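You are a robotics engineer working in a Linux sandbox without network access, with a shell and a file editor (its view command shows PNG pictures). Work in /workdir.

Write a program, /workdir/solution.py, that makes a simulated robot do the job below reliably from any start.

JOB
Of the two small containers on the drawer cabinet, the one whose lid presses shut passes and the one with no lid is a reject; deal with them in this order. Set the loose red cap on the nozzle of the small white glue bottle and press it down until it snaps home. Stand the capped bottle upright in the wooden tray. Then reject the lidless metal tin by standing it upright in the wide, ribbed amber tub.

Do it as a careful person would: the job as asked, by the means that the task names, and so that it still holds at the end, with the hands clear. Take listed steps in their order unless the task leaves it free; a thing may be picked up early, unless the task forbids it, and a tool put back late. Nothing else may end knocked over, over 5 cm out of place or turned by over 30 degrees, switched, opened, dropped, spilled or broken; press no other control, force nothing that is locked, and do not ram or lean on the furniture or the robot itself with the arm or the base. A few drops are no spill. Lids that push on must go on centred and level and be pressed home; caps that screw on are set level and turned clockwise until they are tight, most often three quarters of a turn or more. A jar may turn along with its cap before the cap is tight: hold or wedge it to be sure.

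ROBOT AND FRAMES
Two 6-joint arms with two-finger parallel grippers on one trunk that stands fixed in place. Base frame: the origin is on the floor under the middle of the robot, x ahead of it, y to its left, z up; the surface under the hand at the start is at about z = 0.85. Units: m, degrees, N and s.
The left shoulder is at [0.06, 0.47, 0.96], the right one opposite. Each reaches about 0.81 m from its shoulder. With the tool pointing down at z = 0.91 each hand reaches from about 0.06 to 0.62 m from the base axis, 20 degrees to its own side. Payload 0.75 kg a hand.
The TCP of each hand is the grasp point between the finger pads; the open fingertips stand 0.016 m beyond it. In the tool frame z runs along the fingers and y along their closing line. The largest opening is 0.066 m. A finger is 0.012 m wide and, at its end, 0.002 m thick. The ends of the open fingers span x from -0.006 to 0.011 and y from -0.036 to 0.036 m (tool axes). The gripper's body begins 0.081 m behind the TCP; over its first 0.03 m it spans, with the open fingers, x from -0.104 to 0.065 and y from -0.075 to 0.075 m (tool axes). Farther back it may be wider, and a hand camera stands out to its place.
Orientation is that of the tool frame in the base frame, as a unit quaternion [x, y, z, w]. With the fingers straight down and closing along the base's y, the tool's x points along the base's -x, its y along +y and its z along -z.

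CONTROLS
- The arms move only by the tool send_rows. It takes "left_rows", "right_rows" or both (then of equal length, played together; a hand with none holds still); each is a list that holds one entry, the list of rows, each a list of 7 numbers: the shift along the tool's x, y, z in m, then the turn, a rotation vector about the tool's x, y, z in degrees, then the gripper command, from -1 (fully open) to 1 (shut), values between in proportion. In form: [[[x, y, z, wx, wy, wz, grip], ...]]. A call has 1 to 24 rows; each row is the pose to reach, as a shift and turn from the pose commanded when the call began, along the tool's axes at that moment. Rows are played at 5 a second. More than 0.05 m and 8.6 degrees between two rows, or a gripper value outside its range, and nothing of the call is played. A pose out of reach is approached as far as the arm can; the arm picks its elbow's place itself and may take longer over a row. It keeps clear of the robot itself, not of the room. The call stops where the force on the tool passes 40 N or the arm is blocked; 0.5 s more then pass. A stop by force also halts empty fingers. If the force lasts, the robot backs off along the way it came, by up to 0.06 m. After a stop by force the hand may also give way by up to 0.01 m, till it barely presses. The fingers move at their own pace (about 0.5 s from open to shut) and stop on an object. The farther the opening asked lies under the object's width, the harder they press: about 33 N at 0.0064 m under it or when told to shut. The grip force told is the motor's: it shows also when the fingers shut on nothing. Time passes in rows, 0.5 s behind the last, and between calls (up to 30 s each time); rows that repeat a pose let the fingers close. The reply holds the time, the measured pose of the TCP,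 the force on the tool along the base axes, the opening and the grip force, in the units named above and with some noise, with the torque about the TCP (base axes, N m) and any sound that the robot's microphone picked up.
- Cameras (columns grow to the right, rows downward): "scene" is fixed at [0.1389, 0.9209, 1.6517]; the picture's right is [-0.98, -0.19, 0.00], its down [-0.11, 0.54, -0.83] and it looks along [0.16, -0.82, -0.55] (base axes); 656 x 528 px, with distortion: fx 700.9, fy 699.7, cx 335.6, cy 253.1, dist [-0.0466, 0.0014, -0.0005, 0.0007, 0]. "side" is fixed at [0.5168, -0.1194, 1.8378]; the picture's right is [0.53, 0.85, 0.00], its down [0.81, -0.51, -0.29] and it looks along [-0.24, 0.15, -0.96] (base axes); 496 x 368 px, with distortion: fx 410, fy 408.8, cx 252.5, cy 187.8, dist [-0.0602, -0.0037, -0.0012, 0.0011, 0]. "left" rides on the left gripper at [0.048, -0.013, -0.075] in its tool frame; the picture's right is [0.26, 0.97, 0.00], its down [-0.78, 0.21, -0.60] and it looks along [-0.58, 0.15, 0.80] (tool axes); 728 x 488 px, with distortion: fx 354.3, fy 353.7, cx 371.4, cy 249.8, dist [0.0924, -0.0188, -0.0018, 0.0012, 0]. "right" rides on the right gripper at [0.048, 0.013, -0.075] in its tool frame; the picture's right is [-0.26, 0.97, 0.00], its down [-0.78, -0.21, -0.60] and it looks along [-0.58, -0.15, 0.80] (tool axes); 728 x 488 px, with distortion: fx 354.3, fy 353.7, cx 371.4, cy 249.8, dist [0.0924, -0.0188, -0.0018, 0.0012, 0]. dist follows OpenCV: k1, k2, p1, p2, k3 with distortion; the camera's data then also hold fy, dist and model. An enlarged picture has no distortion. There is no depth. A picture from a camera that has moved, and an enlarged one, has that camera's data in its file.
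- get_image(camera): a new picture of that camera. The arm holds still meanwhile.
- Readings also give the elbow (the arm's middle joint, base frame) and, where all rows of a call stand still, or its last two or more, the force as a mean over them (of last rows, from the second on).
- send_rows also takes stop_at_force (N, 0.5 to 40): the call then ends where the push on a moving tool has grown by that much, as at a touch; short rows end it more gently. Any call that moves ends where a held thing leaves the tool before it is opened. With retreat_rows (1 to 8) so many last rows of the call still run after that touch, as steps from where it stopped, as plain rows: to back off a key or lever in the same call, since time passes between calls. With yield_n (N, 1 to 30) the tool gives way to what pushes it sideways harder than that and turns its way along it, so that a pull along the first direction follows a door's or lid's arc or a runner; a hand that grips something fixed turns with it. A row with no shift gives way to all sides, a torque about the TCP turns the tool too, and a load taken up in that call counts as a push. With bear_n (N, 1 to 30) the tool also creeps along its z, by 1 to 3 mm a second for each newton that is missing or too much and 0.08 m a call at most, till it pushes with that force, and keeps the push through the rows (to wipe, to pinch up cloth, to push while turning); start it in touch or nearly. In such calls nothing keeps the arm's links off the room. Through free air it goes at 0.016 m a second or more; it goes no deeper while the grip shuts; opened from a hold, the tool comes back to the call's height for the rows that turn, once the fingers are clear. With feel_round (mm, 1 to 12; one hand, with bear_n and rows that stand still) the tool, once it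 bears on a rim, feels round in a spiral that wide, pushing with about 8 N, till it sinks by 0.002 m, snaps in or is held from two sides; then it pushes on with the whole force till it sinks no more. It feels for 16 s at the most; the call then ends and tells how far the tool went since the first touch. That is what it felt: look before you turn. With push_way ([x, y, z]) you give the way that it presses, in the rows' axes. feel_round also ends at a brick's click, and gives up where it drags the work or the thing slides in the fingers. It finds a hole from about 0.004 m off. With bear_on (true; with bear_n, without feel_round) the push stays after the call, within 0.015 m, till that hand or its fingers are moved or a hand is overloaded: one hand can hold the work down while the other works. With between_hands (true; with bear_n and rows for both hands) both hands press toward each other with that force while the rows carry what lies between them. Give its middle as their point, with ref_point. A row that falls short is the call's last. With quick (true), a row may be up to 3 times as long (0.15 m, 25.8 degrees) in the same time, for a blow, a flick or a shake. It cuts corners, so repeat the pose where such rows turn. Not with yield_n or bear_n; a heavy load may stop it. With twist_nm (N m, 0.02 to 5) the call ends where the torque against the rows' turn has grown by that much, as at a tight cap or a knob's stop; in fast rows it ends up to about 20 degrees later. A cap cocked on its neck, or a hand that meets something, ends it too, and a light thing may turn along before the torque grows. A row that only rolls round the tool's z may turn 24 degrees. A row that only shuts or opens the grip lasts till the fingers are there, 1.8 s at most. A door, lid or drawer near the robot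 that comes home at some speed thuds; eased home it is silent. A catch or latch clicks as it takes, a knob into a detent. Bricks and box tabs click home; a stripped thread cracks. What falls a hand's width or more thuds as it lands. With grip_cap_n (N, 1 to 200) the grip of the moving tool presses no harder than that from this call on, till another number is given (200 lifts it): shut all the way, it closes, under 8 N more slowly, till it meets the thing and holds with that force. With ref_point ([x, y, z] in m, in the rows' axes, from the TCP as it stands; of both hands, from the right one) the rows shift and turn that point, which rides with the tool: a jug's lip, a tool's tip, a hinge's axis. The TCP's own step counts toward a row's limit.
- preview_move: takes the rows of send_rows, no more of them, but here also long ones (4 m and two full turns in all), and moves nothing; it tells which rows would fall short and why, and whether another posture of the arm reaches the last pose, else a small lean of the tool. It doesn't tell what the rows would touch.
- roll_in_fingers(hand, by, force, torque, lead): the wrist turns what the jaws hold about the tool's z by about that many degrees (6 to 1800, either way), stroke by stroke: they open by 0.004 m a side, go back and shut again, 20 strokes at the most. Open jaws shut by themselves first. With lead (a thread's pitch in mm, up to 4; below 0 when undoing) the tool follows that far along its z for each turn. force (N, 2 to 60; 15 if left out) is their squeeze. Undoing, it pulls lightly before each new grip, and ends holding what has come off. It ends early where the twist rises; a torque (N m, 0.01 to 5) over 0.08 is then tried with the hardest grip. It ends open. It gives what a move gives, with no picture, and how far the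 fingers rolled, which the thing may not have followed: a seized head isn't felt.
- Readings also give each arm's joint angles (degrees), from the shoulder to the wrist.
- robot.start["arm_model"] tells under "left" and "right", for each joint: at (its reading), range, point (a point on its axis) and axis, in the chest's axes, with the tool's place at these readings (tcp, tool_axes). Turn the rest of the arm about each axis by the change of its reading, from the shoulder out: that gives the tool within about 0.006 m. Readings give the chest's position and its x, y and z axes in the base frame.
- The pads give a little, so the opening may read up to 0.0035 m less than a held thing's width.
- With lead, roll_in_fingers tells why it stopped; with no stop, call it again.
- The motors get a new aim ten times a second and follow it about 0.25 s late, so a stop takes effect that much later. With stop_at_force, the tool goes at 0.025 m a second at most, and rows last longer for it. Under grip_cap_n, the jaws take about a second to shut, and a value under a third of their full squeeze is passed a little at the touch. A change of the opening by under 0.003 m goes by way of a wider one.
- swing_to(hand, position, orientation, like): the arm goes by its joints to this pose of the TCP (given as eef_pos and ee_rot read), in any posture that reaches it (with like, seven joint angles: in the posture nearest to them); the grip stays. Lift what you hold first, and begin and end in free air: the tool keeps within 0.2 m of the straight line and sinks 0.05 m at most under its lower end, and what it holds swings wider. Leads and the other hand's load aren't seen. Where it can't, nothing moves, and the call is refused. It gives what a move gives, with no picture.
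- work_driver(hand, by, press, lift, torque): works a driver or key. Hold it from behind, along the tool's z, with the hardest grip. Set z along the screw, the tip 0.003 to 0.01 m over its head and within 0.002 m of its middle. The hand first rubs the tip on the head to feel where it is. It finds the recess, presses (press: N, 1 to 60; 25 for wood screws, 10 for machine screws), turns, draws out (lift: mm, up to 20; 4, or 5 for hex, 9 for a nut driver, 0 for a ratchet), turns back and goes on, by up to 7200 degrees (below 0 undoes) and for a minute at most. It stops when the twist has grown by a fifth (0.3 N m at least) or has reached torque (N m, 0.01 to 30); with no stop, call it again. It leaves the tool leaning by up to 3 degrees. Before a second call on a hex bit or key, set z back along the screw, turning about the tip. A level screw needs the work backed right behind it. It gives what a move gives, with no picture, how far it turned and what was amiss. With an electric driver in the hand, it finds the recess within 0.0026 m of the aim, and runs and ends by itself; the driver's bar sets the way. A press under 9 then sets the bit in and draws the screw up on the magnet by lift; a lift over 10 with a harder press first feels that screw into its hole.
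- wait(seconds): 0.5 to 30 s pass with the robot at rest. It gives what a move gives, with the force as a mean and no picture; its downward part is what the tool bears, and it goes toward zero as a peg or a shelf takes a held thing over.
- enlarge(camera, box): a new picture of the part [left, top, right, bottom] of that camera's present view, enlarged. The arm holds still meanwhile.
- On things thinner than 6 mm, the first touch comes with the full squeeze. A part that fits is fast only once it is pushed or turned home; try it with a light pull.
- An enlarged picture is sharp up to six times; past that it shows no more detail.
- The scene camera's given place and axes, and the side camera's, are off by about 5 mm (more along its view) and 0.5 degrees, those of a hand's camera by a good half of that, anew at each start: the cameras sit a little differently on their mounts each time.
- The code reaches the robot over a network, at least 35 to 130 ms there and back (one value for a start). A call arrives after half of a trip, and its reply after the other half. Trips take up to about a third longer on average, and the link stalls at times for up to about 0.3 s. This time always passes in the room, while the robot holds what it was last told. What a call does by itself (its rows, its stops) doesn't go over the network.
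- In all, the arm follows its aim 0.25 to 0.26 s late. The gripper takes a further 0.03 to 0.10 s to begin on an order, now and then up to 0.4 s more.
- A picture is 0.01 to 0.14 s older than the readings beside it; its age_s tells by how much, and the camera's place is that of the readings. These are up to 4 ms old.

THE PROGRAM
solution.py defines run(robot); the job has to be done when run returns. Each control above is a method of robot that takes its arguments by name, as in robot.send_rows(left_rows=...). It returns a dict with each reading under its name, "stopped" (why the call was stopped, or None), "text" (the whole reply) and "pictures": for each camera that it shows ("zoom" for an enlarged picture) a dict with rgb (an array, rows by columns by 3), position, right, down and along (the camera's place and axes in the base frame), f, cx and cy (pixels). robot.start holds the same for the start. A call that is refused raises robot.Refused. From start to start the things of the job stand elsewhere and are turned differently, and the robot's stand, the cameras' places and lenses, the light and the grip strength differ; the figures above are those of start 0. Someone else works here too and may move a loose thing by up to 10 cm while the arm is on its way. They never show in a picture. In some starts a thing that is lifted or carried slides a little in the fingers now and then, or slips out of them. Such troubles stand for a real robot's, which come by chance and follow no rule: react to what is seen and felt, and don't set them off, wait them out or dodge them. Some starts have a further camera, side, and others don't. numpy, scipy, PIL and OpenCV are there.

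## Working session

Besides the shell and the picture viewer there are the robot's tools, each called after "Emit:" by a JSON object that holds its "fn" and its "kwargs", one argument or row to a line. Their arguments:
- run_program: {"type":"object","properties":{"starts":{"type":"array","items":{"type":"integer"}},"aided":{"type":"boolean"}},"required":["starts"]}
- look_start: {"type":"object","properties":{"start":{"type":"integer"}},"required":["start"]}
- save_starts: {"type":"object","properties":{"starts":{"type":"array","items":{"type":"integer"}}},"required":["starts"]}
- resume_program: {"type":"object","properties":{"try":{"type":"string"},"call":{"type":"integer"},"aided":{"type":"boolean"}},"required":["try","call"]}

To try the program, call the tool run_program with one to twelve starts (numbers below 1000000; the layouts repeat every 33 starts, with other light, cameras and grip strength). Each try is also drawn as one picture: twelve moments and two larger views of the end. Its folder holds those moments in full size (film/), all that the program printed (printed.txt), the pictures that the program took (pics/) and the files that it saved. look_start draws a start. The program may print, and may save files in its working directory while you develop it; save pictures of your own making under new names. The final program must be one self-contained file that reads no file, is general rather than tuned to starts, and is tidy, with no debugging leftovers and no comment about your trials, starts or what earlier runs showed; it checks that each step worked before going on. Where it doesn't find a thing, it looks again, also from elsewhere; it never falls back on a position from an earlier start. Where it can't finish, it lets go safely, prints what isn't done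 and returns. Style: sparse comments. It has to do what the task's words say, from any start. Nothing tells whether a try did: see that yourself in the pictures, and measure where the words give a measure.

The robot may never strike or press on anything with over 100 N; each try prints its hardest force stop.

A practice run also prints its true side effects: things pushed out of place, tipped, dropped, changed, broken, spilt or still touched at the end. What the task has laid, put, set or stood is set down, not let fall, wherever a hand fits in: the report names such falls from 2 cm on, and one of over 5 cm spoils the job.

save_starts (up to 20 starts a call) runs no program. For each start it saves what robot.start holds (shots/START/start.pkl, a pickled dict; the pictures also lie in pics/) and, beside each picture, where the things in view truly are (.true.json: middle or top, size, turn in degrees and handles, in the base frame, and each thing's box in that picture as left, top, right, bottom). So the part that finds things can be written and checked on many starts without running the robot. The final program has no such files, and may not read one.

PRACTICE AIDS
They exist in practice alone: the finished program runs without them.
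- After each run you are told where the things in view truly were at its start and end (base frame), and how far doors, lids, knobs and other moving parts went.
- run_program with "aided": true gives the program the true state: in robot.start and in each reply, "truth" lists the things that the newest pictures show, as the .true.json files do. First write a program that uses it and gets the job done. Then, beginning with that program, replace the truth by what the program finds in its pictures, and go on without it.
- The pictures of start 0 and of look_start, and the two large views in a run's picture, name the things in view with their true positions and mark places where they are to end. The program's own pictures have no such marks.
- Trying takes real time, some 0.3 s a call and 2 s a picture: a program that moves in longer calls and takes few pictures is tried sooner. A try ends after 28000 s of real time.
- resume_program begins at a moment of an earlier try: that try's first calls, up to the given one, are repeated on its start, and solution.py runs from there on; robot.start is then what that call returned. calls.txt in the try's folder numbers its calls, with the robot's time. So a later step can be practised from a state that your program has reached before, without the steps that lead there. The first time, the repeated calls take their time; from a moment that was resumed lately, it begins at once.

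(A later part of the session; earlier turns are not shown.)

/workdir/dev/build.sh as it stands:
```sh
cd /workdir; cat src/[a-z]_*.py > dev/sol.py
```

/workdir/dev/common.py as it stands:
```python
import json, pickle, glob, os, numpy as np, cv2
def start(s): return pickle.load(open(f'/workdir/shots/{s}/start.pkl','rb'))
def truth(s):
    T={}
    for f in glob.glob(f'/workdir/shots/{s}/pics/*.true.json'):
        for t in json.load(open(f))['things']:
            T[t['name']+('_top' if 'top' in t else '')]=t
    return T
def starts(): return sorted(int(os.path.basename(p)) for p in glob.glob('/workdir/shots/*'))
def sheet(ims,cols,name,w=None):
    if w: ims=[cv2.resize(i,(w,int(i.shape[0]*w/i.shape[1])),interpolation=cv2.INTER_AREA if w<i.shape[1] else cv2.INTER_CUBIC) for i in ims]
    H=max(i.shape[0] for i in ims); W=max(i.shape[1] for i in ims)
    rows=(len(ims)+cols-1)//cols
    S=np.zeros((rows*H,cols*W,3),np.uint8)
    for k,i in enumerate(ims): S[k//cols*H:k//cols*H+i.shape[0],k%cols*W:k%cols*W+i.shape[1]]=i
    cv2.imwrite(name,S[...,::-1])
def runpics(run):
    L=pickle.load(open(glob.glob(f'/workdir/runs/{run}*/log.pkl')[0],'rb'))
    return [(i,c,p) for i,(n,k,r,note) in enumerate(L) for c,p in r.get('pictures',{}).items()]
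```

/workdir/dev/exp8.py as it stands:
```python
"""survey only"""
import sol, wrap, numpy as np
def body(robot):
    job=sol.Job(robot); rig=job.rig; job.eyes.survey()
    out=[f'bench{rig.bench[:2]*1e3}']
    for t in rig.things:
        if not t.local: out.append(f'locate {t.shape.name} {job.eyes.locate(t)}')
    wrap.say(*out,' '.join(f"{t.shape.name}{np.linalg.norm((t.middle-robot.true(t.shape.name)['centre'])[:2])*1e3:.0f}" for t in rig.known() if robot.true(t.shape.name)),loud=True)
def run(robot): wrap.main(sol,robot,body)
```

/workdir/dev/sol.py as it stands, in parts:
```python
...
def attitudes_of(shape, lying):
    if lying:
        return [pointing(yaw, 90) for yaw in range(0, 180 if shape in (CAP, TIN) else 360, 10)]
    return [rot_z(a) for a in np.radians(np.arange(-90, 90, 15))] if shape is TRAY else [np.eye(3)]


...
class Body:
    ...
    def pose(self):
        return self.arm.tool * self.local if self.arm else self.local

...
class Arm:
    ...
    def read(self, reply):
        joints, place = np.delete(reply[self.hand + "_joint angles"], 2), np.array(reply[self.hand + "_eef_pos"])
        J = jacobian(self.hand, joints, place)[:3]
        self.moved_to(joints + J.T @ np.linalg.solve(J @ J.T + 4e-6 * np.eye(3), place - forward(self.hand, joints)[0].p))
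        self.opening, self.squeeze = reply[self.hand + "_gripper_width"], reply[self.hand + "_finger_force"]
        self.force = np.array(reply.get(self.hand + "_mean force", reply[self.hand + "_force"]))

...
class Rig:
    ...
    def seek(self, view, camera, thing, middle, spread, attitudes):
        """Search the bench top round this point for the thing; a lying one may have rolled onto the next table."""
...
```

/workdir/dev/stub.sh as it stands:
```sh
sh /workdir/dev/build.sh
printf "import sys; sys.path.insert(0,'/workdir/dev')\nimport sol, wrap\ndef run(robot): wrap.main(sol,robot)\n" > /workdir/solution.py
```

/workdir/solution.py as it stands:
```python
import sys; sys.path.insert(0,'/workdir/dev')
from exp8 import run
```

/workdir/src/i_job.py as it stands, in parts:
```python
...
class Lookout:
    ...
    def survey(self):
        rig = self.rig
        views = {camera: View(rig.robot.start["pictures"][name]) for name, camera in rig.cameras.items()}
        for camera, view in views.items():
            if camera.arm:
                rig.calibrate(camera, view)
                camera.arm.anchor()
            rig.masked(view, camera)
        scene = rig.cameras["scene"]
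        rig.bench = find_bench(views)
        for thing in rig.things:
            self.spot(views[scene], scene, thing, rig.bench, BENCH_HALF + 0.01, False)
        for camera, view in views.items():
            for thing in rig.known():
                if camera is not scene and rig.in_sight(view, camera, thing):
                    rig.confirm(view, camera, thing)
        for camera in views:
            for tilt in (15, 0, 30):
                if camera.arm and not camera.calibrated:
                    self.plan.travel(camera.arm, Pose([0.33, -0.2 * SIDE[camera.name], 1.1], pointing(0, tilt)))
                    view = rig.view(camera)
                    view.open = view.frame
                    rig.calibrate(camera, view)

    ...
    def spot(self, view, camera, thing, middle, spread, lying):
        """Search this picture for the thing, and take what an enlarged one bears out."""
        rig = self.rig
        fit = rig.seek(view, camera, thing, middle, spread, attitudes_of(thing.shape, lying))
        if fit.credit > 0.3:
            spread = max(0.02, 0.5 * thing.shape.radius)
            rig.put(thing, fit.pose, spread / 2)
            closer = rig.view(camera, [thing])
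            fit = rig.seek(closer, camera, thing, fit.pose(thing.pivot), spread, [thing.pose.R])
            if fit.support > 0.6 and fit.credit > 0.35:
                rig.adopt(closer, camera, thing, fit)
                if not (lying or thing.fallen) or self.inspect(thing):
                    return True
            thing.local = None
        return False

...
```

Emit:
{"fn": "run_program", "kwargs": {
  "starts": [21,119,68,83,113,140,143,107],
  "aided": true
}}

```text
start 21: the program ran to its end; ended at 17 s after 7 calls; force stops 0; side effects: none; picture: runs/035_start21/film.png
truly, at the start (base frame, m): labelled thin-glue bottle middle [0.446, -0.116, 0.902], turned -72.0 degrees; wooden tray top [0.417, -0.29, 0.858], turned 88.0 degrees; swab tin middle [0.302, 0.091, 0.9], turned 176.0 degrees; wax tub top [0.478, 0.065, 0.862], turned -68.0 degrees; nozzle cap middle [0.297, -0.05, 0.862], turned 90.0 degrees; amber glue tub middle [0.478, 0.065, 0.907], turned -68.0 degrees; wooden tray middle [0.417, -0.29, 0.875], turned 90.0 degrees; lid middle [0.48, 0.37, 1.033], turned -100.0 degrees; wood-glue bottle middle [0.48, 0.37, 0.944], turned -100.0 degrees
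truly, at the end (base frame, m): labelled thin-glue bottle middle [0.446, -0.116, 0.902], turned -72.0 degrees; wooden tray top [0.417, -0.29, 0.858], turned 88.0 degrees; swab tin middle [0.302, 0.091, 0.9], turned 176.0 degrees; wax tub top [0.478, 0.065, 0.862], turned -68.0 degrees; nozzle cap middle [0.297, -0.05, 0.862], turned 90.0 degrees; amber glue tub middle [0.478, 0.065, 0.907], turned -68.0 degrees; wooden tray middle [0.417, -0.29, 0.875], turned 90.0 degrees; lid middle [0.48, 0.37, 1.033], turned -100.0 degrees; wood-glue bottle middle [0.48, 0.37, 0.944], turned -100.0 degrees
bench[ 526. -135.] tub3 tray4 tin3 bottle2 cap2

start 119: the program ran to its end; ended at 20 s after 7 calls; force stops 0; side effects: none; picture: runs/035_start119/film.png
truly, at the start (base frame, m): labelled thin-glue bottle middle [0.495, -0.078, 0.902], turned -136.0 degrees; wooden tray top [0.431, -0.24, 0.858], turned 88.0 degrees; swab tin middle [0.369, 0.162, 0.9], turned -174.0 degrees; wax tub top [0.563, 0.095, 0.862], turned -161.0 degrees; nozzle cap middle [0.311, 0.0, 0.862], turned 90.0 degrees; wooden tray middle [0.431, -0.24, 0.875], turned 90.0 degrees; amber glue tub middle [0.563, 0.095, 0.907], turned -161.0 degrees; lid middle [0.48, 0.42, 1.033], turned -100.0 degrees; wood-glue bottle middle [0.48, 0.42, 0.944], turned -100.0 degrees; top abrasives cabinet drawer middle [0.471, -0.08, 0.719], slid to 0.0 (shut 0.0, open 0.385)
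truly, at the end (base frame, m): labelled thin-glue bottle middle [0.495, -0.078, 0.902], turned -136.0 degrees; wooden tray top [0.431, -0.24, 0.858], turned 88.0 degrees; swab tin middle [0.369, 0.162, 0.9], turned -174.0 degrees; wax tub top [0.563, 0.095, 0.862], turned -161.0 degrees; nozzle cap middle [0.311, 0.0, 0.862], turned 90.0 degrees; wooden tray middle [0.431, -0.24, 0.875], turned 90.0 degrees; amber glue tub middle [0.563, 0.095, 0.907], turned -161.0 degrees; lid middle [0.48, 0.42, 1.033], turned -100.0 degrees; wood-glue bottle middle [0.48, 0.42, 0.944], turned -100.0 degrees; top abrasives cabinet drawer middle [0.471, -0.08, 0.719], slid to 0.0 (shut 0.0, open 0.385)
truly, parts that move: top abrasives cabinet drawer slides from 0 (shut) to 385 (open) mm: 0 at the start, 0 to 0 on the way, 0 at the end
bench[538. -75.] tub5 tray28 tin4 bottle4 cap5

start 68: the program ran to its end; ended at 20 s after 7 calls; force stops 0; side effects: none; picture: runs/035_start68/film.png
truly, at the start (base frame, m): labelled thin-glue bottle middle [0.463, -0.1, 0.902], turned 21.0 degrees; wooden tray top [0.414, -0.24, 0.858], turned 88.0 degrees; swab tin middle [0.346, 0.097, 0.9], turned 68.0 degrees; wax tub top [0.506, 0.078, 0.862], turned 88.0 degrees; nozzle cap middle [0.294, 0.0, 0.862], turned 90.0 degrees; wooden tray middle [0.414, -0.24, 0.875], turned 90.0 degrees; amber glue tub middle [0.506, 0.078, 0.907], turned 88.0 degrees; lid middle [0.48, 0.42, 1.033], turned -100.0 degrees; teaspoon middle [0.614, -0.33, 0.857], turned 90.0 degrees; top abrasives cabinet drawer middle [0.471, -0.08, 0.719], slid to 0.0 (shut 0.0, open 0.385); wood-glue bottle middle [0.48, 0.42, 0.944], turned -100.0 degrees
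truly, at the end (base frame, m): labelled thin-glue bottle middle [0.463, -0.1, 0.902], turned 21.0 degrees; wooden tray top [0.414, -0.24, 0.858], turned 88.0 degrees; swab tin middle [0.346, 0.097, 0.9], turned 68.0 degrees; wax tub top [0.506, 0.078, 0.862], turned 88.0 degrees; nozzle cap middle [0.294, 0.0, 0.862], turned 90.0 degrees; wooden tray middle [0.414, -0.24, 0.875], turned 90.0 degrees; amber glue tub middle [0.506, 0.078, 0.907], turned 88.0 degrees; lid middle [0.48, 0.42, 1.033], turned -100.0 degrees; teaspoon middle [0.614, -0.33, 0.857], turned 90.0 degrees; top abrasives cabinet drawer middle [0.471, -0.08, 0.719], slid to 0.0 (shut 0.0, open 0.385); wood-glue bottle middle [0.48, 0.42, 0.944], turned -100.0 degrees
truly, parts that move: top abrasives cabinet drawer slides from 0 (shut) to 385 (open) mm: 0 at the start, 0 to 0 on the way, 0 at the end
bench[538. -84.] tub4 tray6 tin4 bottle3 cap4

start 83: the program ran to its end; ended at 20 s after 7 calls; force stops 0; side effects: none; picture: runs/035_start83/film.png
truly, at the start (base frame, m): labelled thin-glue bottle middle [0.446, -0.074, 0.902], turned -108.0 degrees; wooden tray top [0.532, -0.24, 0.858], turned 88.0 degrees; swab tin middle [0.439, 0.117, 0.9], turned -141.0 degrees; wax tub top [0.644, 0.035, 0.862], turned 141.0 degrees; nozzle cap middle [0.412, 0.0, 0.862], turned 90.0 degrees; lid middle [0.48, 0.42, 1.033], turned -100.0 degrees; wooden tray middle [0.532, -0.24, 0.875], turned 90.0 degrees; wood-glue bottle middle [0.48, 0.42, 0.944], turned -100.0 degrees; amber glue tub middle [0.644, 0.035, 0.907], turned 141.0 degrees
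truly, at the end (base frame, m): labelled thin-glue bottle middle [0.446, -0.074, 0.902], turned -108.0 degrees; wooden tray top [0.532, -0.24, 0.858], turned 88.0 degrees; swab tin middle [0.439, 0.117, 0.9], turned -141.0 degrees; wax tub top [0.644, 0.035, 0.862], turned 141.0 degrees; nozzle cap middle [0.412, 0.0, 0.862], turned 90.0 degrees; lid middle [0.48, 0.42, 1.033], turned -100.0 degrees; wooden tray middle [0.532, -0.24, 0.875], turned 90.0 degrees; wood-glue bottle middle [0.48, 0.42, 0.944], turned -100.0 degrees
bench[538. -72.] tub5 tray7 tin5 bottle5 cap6

start 113: the program ran to its end; ended at 21 s after 7 calls; force stops 0; side effects: none; picture: runs/035_start113/film.png
truly, at the start (base frame, m): labelled thin-glue bottle middle [0.577, 0.04, 0.902], turned -136.0 degrees; wooden tray top [0.53, -0.137, 0.858], turned 88.0 degrees; swab tin middle [0.377, 0.207, 0.9], turned -50.0 degrees; wax tub top [0.56, 0.191, 0.862], turned -92.0 degrees; nozzle cap middle [0.41, 0.103, 0.862], turned 90.0 degrees; amber glue tub middle [0.56, 0.191, 0.907], turned -92.0 degrees; wooden tray middle [0.53, -0.137, 0.875], turned 90.0 degrees; lid middle [0.53, 0.47, 1.033], turned -100.0 degrees; wood-glue bottle middle [0.53, 0.47, 0.944], turned -100.0 degrees
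truly, at the end (base frame, m): labelled thin-glue bottle middle [0.577, 0.04, 0.902], turned -136.0 degrees; wooden tray top [0.53, -0.137, 0.858], turned 88.0 degrees; swab tin middle [0.377, 0.207, 0.9], turned -50.0 degrees; wax tub top [0.56, 0.191, 0.862], turned -92.0 degrees; nozzle cap middle [0.41, 0.103, 0.862], turned 90.0 degrees; amber glue tub middle [0.56, 0.191, 0.907], turned -92.0 degrees; wooden tray middle [0.53, -0.137, 0.875], turned 90.0 degrees; lid middle [0.53, 0.47, 1.033], turned -100.0 degrees; wood-glue bottle middle [0.53, 0.47, 0.944], turned -100.0 degrees
bench[580. -27.] tub2 tray1 tin3 bottle2 cap2

start 140: the program ran to its end; ended at 22 s after 7 calls; force stops 0; side effects: none; picture: runs/035_start140/film.png
truly, at the start (base frame, m): labelled thin-glue bottle middle [0.306, -0.184, 0.902], turned -31.0 degrees; wooden tray top [0.446, -0.24, 0.858], turned 88.0 degrees; swab tin middle [0.313, 0.083, 0.9], turned 85.0 degrees; wax tub top [0.508, 0.064, 0.862], turned -16.0 degrees; nozzle cap middle [0.326, 0.0, 0.862], turned 90.0 degrees; wooden tray middle [0.446, -0.24, 0.875], turned 90.0 degrees; amber glue tub middle [0.508, 0.064, 0.907], turned -16.0 degrees; teaspoon middle [0.646, -0.33, 0.857], turned 90.0 degrees; lid middle [0.48, 0.42, 1.033], turned -100.0 degrees; wood-glue bottle middle [0.48, 0.42, 0.944], turned -100.0 degrees
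truly, at the end (base frame, m): labelled thin-glue bottle middle [0.306, -0.184, 0.902], turned -31.0 degrees; wooden tray top [0.446, -0.24, 0.858], turned 88.0 degrees; swab tin middle [0.313, 0.083, 0.9], turned 85.0 degrees; wax tub top [0.508, 0.064, 0.862], turned -16.0 degrees; nozzle cap middle [0.326, 0.0, 0.862], turned 90.0 degrees; wooden tray middle [0.446, -0.24, 0.875], turned 90.0 degrees; amber glue tub middle [0.508, 0.064, 0.907], turned -16.0 degrees; teaspoon middle [0.646, -0.33, 0.857], turned 90.0 degrees; lid middle [0.48, 0.42, 1.033], turned -100.0 degrees; wood-glue bottle middle [0.48, 0.42, 0.944], turned -100.0 degrees
bench[499. -75.] tub7 tray10 tin6 bottle6 cap7

start 143: the program ran to its end; ended at 36 s after 10 calls; force stops 0; side effects: none; picture: runs/035_start143/film.png
truly, at the start (base frame, m): labelled thin-glue bottle middle [0.438, 0.088, 0.902], turned 109.0 degrees; wooden tray top [0.48, -0.218, 0.858], turned 88.0 degrees; swab tin middle [0.357, 0.118, 0.9], turned 142.0 degrees; wax tub top [0.603, 0.011, 0.862], turned 98.0 degrees; lid middle [0.48, 0.37, 1.033], turned -100.0 degrees; nozzle cap middle [0.36, 0.022, 0.862], turned 90.0 degrees; wood-glue bottle middle [0.48, 0.37, 0.944], turned -100.0 degrees; wooden tray middle [0.48, -0.218, 0.875], turned 90.0 degrees; amber glue tub middle [0.603, 0.011, 0.907], turned 98.0 degrees; top abrasives cabinet drawer middle [0.471, -0.13, 0.719], slid to 0.0 (shut 0.0, open 0.385)
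truly, at the end (base frame, m): labelled thin-glue bottle middle [0.438, 0.088, 0.902], turned 109.0 degrees; wooden tray top [0.48, -0.218, 0.858], turned 88.0 degrees; swab tin middle [0.357, 0.118, 0.9], turned 142.0 degrees; wax tub top [0.603, 0.011, 0.862], turned 98.0 degrees; lid middle [0.48, 0.37, 1.033], turned -100.0 degrees; nozzle cap middle [0.36, 0.022, 0.862], turned 90.0 degrees; wood-glue bottle middle [0.48, 0.37, 0.944], turned -100.0 degrees; wooden tray middle [0.48, -0.218, 0.875], turned 90.0 degrees; amber glue tub middle [0.603, 0.011, 0.907], turned 98.0 degrees; top abrasives cabinet drawer middle [0.471, -0.13, 0.719], slid to 0.0 (shut 0.0, open 0.385)
truly, parts that move: top abrasives cabinet drawer slides from 0 (shut) to 385 (open) mm: 0 at the start, 0 to 0 on the way, 0 at the end
bench[ 532. -126.] locate tin True tub2 tray3 tin3 bottle1 cap1

start 107: the program ran to its end; ended at 35 s after 9 calls; force stops 0; side effects: none; picture: runs/035_start107/film.png
truly, at the start (base frame, m): labelled thin-glue bottle middle [0.306, -0.184, 0.902], turned -31.0 degrees; wooden tray top [0.446, -0.24, 0.858], turned 88.0 degrees; swab tin middle [0.313, 0.083, 0.9], turned 85.0 degrees; wax tub top [0.508, 0.064, 0.862], turned -16.0 degrees; nozzle cap middle [0.326, 0.0, 0.862], turned 90.0 degrees; amber glue tub middle [0.508, 0.064, 0.907], turned -16.0 degrees; wooden tray middle [0.446, -0.24, 0.875], turned 90.0 degrees; lid middle [0.48, 0.42, 1.033], turned -100.0 degrees; wood-glue bottle middle [0.48, 0.42, 0.944], turned -100.0 degrees
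truly, at the end (base frame, m): labelled thin-glue bottle middle [0.306, -0.184, 0.902], turned -31.0 degrees; wooden tray top [0.446, -0.24, 0.858], turned 88.0 degrees; swab tin middle [0.313, 0.083, 0.9], turned 85.0 degrees; wax tub top [0.508, 0.064, 0.862], turned -16.0 degrees; nozzle cap middle [0.326, 0.0, 0.862], turned 90.0 degrees; amber glue tub middle [0.508, 0.064, 0.907], turned -16.0 degrees; wooden tray middle [0.446, -0.24, 0.875], turned 90.0 degrees; lid middle [0.48, 0.42, 1.033], turned -100.0 degrees; wood-glue bottle middle [0.48, 0.42, 0.944], turned -100.0 degrees
bench[535. -75.] locate bottle True tub3 tray4 tin2 bottle2 cap2
```

```bash
cd /workdir; grep tray runs/035_start119/log.txt | cut -c1-200; ls runs/035_start119/tr; cd dev; python - <<'E'
from viz import *
fs=sorted(glob.glob('/workdir/runs/035_start119/tr/*.jpg'))
sheet([cv2.imread(f)[...,::-1].copy() for f in fs if '002' in f or 'right' in f or 'side' in f or 'left' in f],2,'/workdir/v/a.png',656)
E
```

```text
   [3] scene f652 tray s0.61/0.43 c0.81 v0.57 at [ 416.9 -217.5  871.1] [ 0. -0.  1.]
   [4] scene f1737 tray s0.75/0.61 c0.79 v0.57 miss [-8.2 13.5  4.1] [0.2 0.  0. ] z0.4
   [7] side f468 tray s0.60/0.46 c0.58 v0.88 miss [ 0.3 -6.3  0.6] [-2.   4.1  0.4] z1.5
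   [7] right f354 tray s0.73/0.63 c0.74 v0.89 miss [ 2.4  1.1 -8.3] [ 1.5  6.  -1.4] z2.7
[7] << survey  None tub[3.  4.  0.5] tray[-14.   24.6  -0. ] tin[ 1.7  4.2 -0. ] bottle[2.7 3.2 0. ] cap[1.6 4.6 0.1]
bench[538. -75.] tub5 tray28 tin4 bottle4 cap5
002_scene.jpg
003_scene.jpg
004_scene.jpg
005_scene.jpg
006_scene.jpg
007_left.jpg
007_right.jpg
007_scene.jpg
007_side.jpg
```

View /workdir/v/a.png

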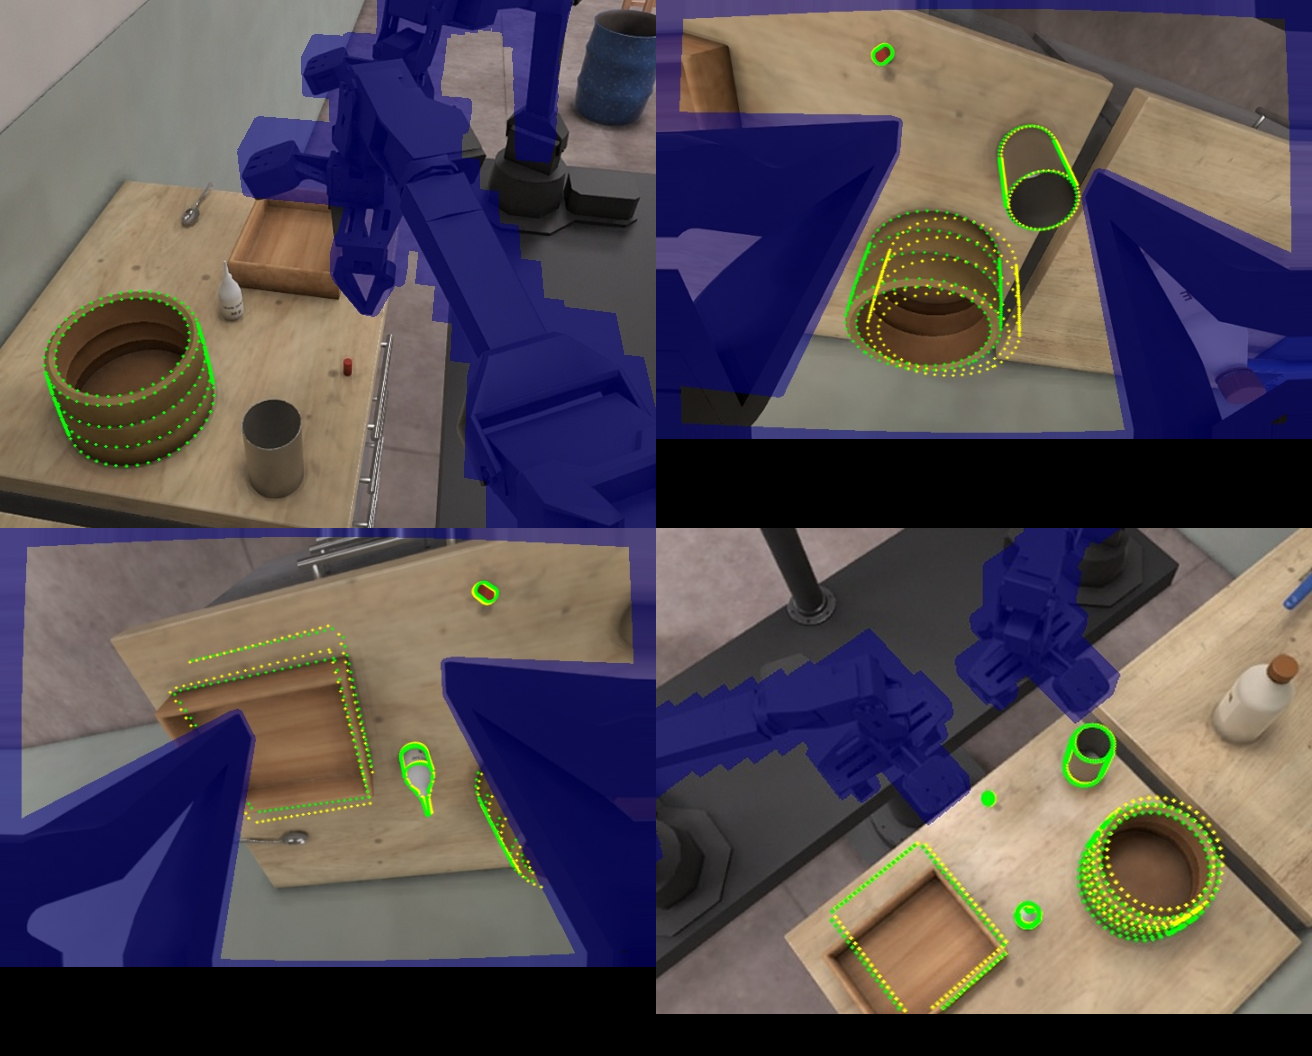

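```bash
cd /workdir; python - <<'E'
p='src/i_job.py'; s=open(p).read()
s=s.replace('''        rig = self.rig
        fit = rig.seek(view, camera, thing, middle, spread, attitudes_of(thing.shape, lying))
''','''        rig, attitudes = self.rig, attitudes_of(thing.shape, lying)
        fit = rig.seek(view, camera, thing, middle, spread, attitudes)
''')
s=s.replace("fit.pose(thing.pivot), spread, [thing.pose.R])","fit.pose(thing.pivot), spread, [thing.pose.R] if lying else attitudes)")
open(p,'w').write(s)
E
sh dev/build.sh
```

```text
(no output)
```

Emit:
{"fn": "run_program", "kwargs": {
  "starts": [119,21,135],
  "aided": true
}}

```text
start 119: the program ran to its end; ended at 17 s after 7 calls; force stops 0; side effects: none; picture: runs/036_start119/film.png
truly, at the start (base frame, m): labelled thin-glue bottle middle [0.495, -0.078, 0.902], turned -136.0 degrees; wooden tray top [0.431, -0.24, 0.858], turned 88.0 degrees; swab tin middle [0.369, 0.162, 0.9], turned -174.0 degrees; wax tub top [0.563, 0.095, 0.862], turned -161.0 degrees; nozzle cap middle [0.311, 0.0, 0.862], turned 90.0 degrees; wooden tray middle [0.431, -0.24, 0.875], turned 90.0 degrees; amber glue tub middle [0.563, 0.095, 0.907], turned -161.0 degrees; lid middle [0.48, 0.42, 1.033], turned -100.0 degrees; wood-glue bottle middle [0.48, 0.42, 0.944], turned -100.0 degrees; top abrasives cabinet drawer middle [0.471, -0.08, 0.719], slid to 0.0 (shut 0.0, open 0.385)
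truly, at the end (base frame, m): labelled thin-glue bottle middle [0.495, -0.078, 0.902], turned -136.0 degrees; wooden tray top [0.431, -0.24, 0.858], turned 88.0 degrees; swab tin middle [0.369, 0.162, 0.9], turned -174.0 degrees; wax tub top [0.563, 0.095, 0.862], turned -161.0 degrees; nozzle cap middle [0.311, 0.0, 0.862], turned 90.0 degrees; wooden tray middle [0.431, -0.24, 0.875], turned 90.0 degrees; amber glue tub middle [0.563, 0.095, 0.907], turned -161.0 degrees; lid middle [0.48, 0.42, 1.033], turned -100.0 degrees; wood-glue bottle middle [0.48, 0.42, 0.944], turned -100.0 degrees; top abrasives cabinet drawer middle [0.471, -0.08, 0.719], slid to 0.0 (shut 0.0, open 0.385)
truly, parts that move: top abrasives cabinet drawer slides from 0 (shut) to 385 (open) mm: 0 at the start, 0 to 0 on the way, 0 at the end
bench[538. -75.] tub2 tray4 tin3 bottle2 cap3

start 21: the program ran to its end; ended at 15 s after 7 calls; force stops 0; side effects: none; picture: runs/036_start21/film.png
truly, at the start (base frame, m): labelled thin-glue bottle middle [0.446, -0.116, 0.902], turned -72.0 degrees; wooden tray top [0.417, -0.29, 0.858], turned 88.0 degrees; swab tin middle [0.302, 0.091, 0.9], turned 176.0 degrees; wax tub top [0.478, 0.065, 0.862], turned -68.0 degrees; nozzle cap middle [0.297, -0.05, 0.862], turned 90.0 degrees; amber glue tub middle [0.478, 0.065, 0.907], turned -68.0 degrees; wooden tray middle [0.417, -0.29, 0.875], turned 90.0 degrees; lid middle [0.48, 0.37, 1.033], turned -100.0 degrees; wood-glue bottle middle [0.48, 0.37, 0.944], turned -100.0 degrees
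truly, at the end (base frame, m): labelled thin-glue bottle middle [0.446, -0.116, 0.902], turned -72.0 degrees; wooden tray top [0.417, -0.29, 0.858], turned 88.0 degrees; swab tin middle [0.302, 0.091, 0.9], turned 176.0 degrees; wax tub top [0.478, 0.065, 0.862], turned -68.0 degrees; nozzle cap middle [0.297, -0.05, 0.862], turned 90.0 degrees; amber glue tub middle [0.478, 0.065, 0.907], turned -68.0 degrees; wooden tray middle [0.417, -0.29, 0.875], turned 90.0 degrees; lid middle [0.48, 0.37, 1.033], turned -100.0 degrees; wood-glue bottle middle [0.48, 0.37, 0.944], turned -100.0 degrees
bench[ 526. -135.] tub4 tray5 tin3 bottle3 cap3

start 135: the program ran to its end; ended at 19 s after 7 calls; force stops 0; side effects: none; picture: runs/036_start135/film.png
truly, at the start (base frame, m): labelled thin-glue bottle middle [0.465, -0.032, 0.902], turned 42.0 degrees; wooden tray top [0.427, -0.19, 0.858], turned 88.0 degrees; swab tin middle [0.312, 0.154, 0.9], turned 20.0 degrees; wax tub top [0.538, 0.137, 0.862], turned 155.0 degrees; nozzle cap middle [0.307, 0.05, 0.862], turned 90.0 degrees; wooden tray middle [0.427, -0.19, 0.875], turned 90.0 degrees; amber glue tub middle [0.538, 0.137, 0.907], turned 155.0 degrees; lid middle [0.48, 0.47, 1.033], turned -100.0 degrees; top abrasives cabinet drawer middle [0.471, -0.03, 0.719], slid to 0.0 (shut 0.0, open 0.385)
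truly, at the end (base frame, m): labelled thin-glue bottle middle [0.465, -0.032, 0.902], turned 42.0 degrees; wooden tray top [0.427, -0.19, 0.858], turned 88.0 degrees; swab tin middle [0.312, 0.154, 0.9], turned 20.0 degrees; wax tub top [0.538, 0.137, 0.862], turned 155.0 degrees; nozzle cap middle [0.307, 0.05, 0.862], turned 90.0 degrees; wooden tray middle [0.427, -0.19, 0.875], turned 90.0 degrees; amber glue tub middle [0.538, 0.137, 0.907], turned 155.0 degrees; lid middle [0.48, 0.47, 1.033], turned -100.0 degrees; top abrasives cabinet drawer middle [0.471, -0.03, 0.719], slid to 0.0 (shut 0.0, open 0.385)
truly, parts that move: top abrasives cabinet drawer slides from 0 (shut) to 385 (open) mm: 0 at the start, 0 to 0 on the way, 0 at the end
bench[535. -27.] tub2 tray5 tin3 bottle4 cap3
```

```bash
cd /workdir; sh dev/stub.sh; cat solution.py
```

```text
import sys; sys.path.insert(0,'/workdir/dev')
import sol, wrap
def run(robot): wrap.main(sol,robot)
```

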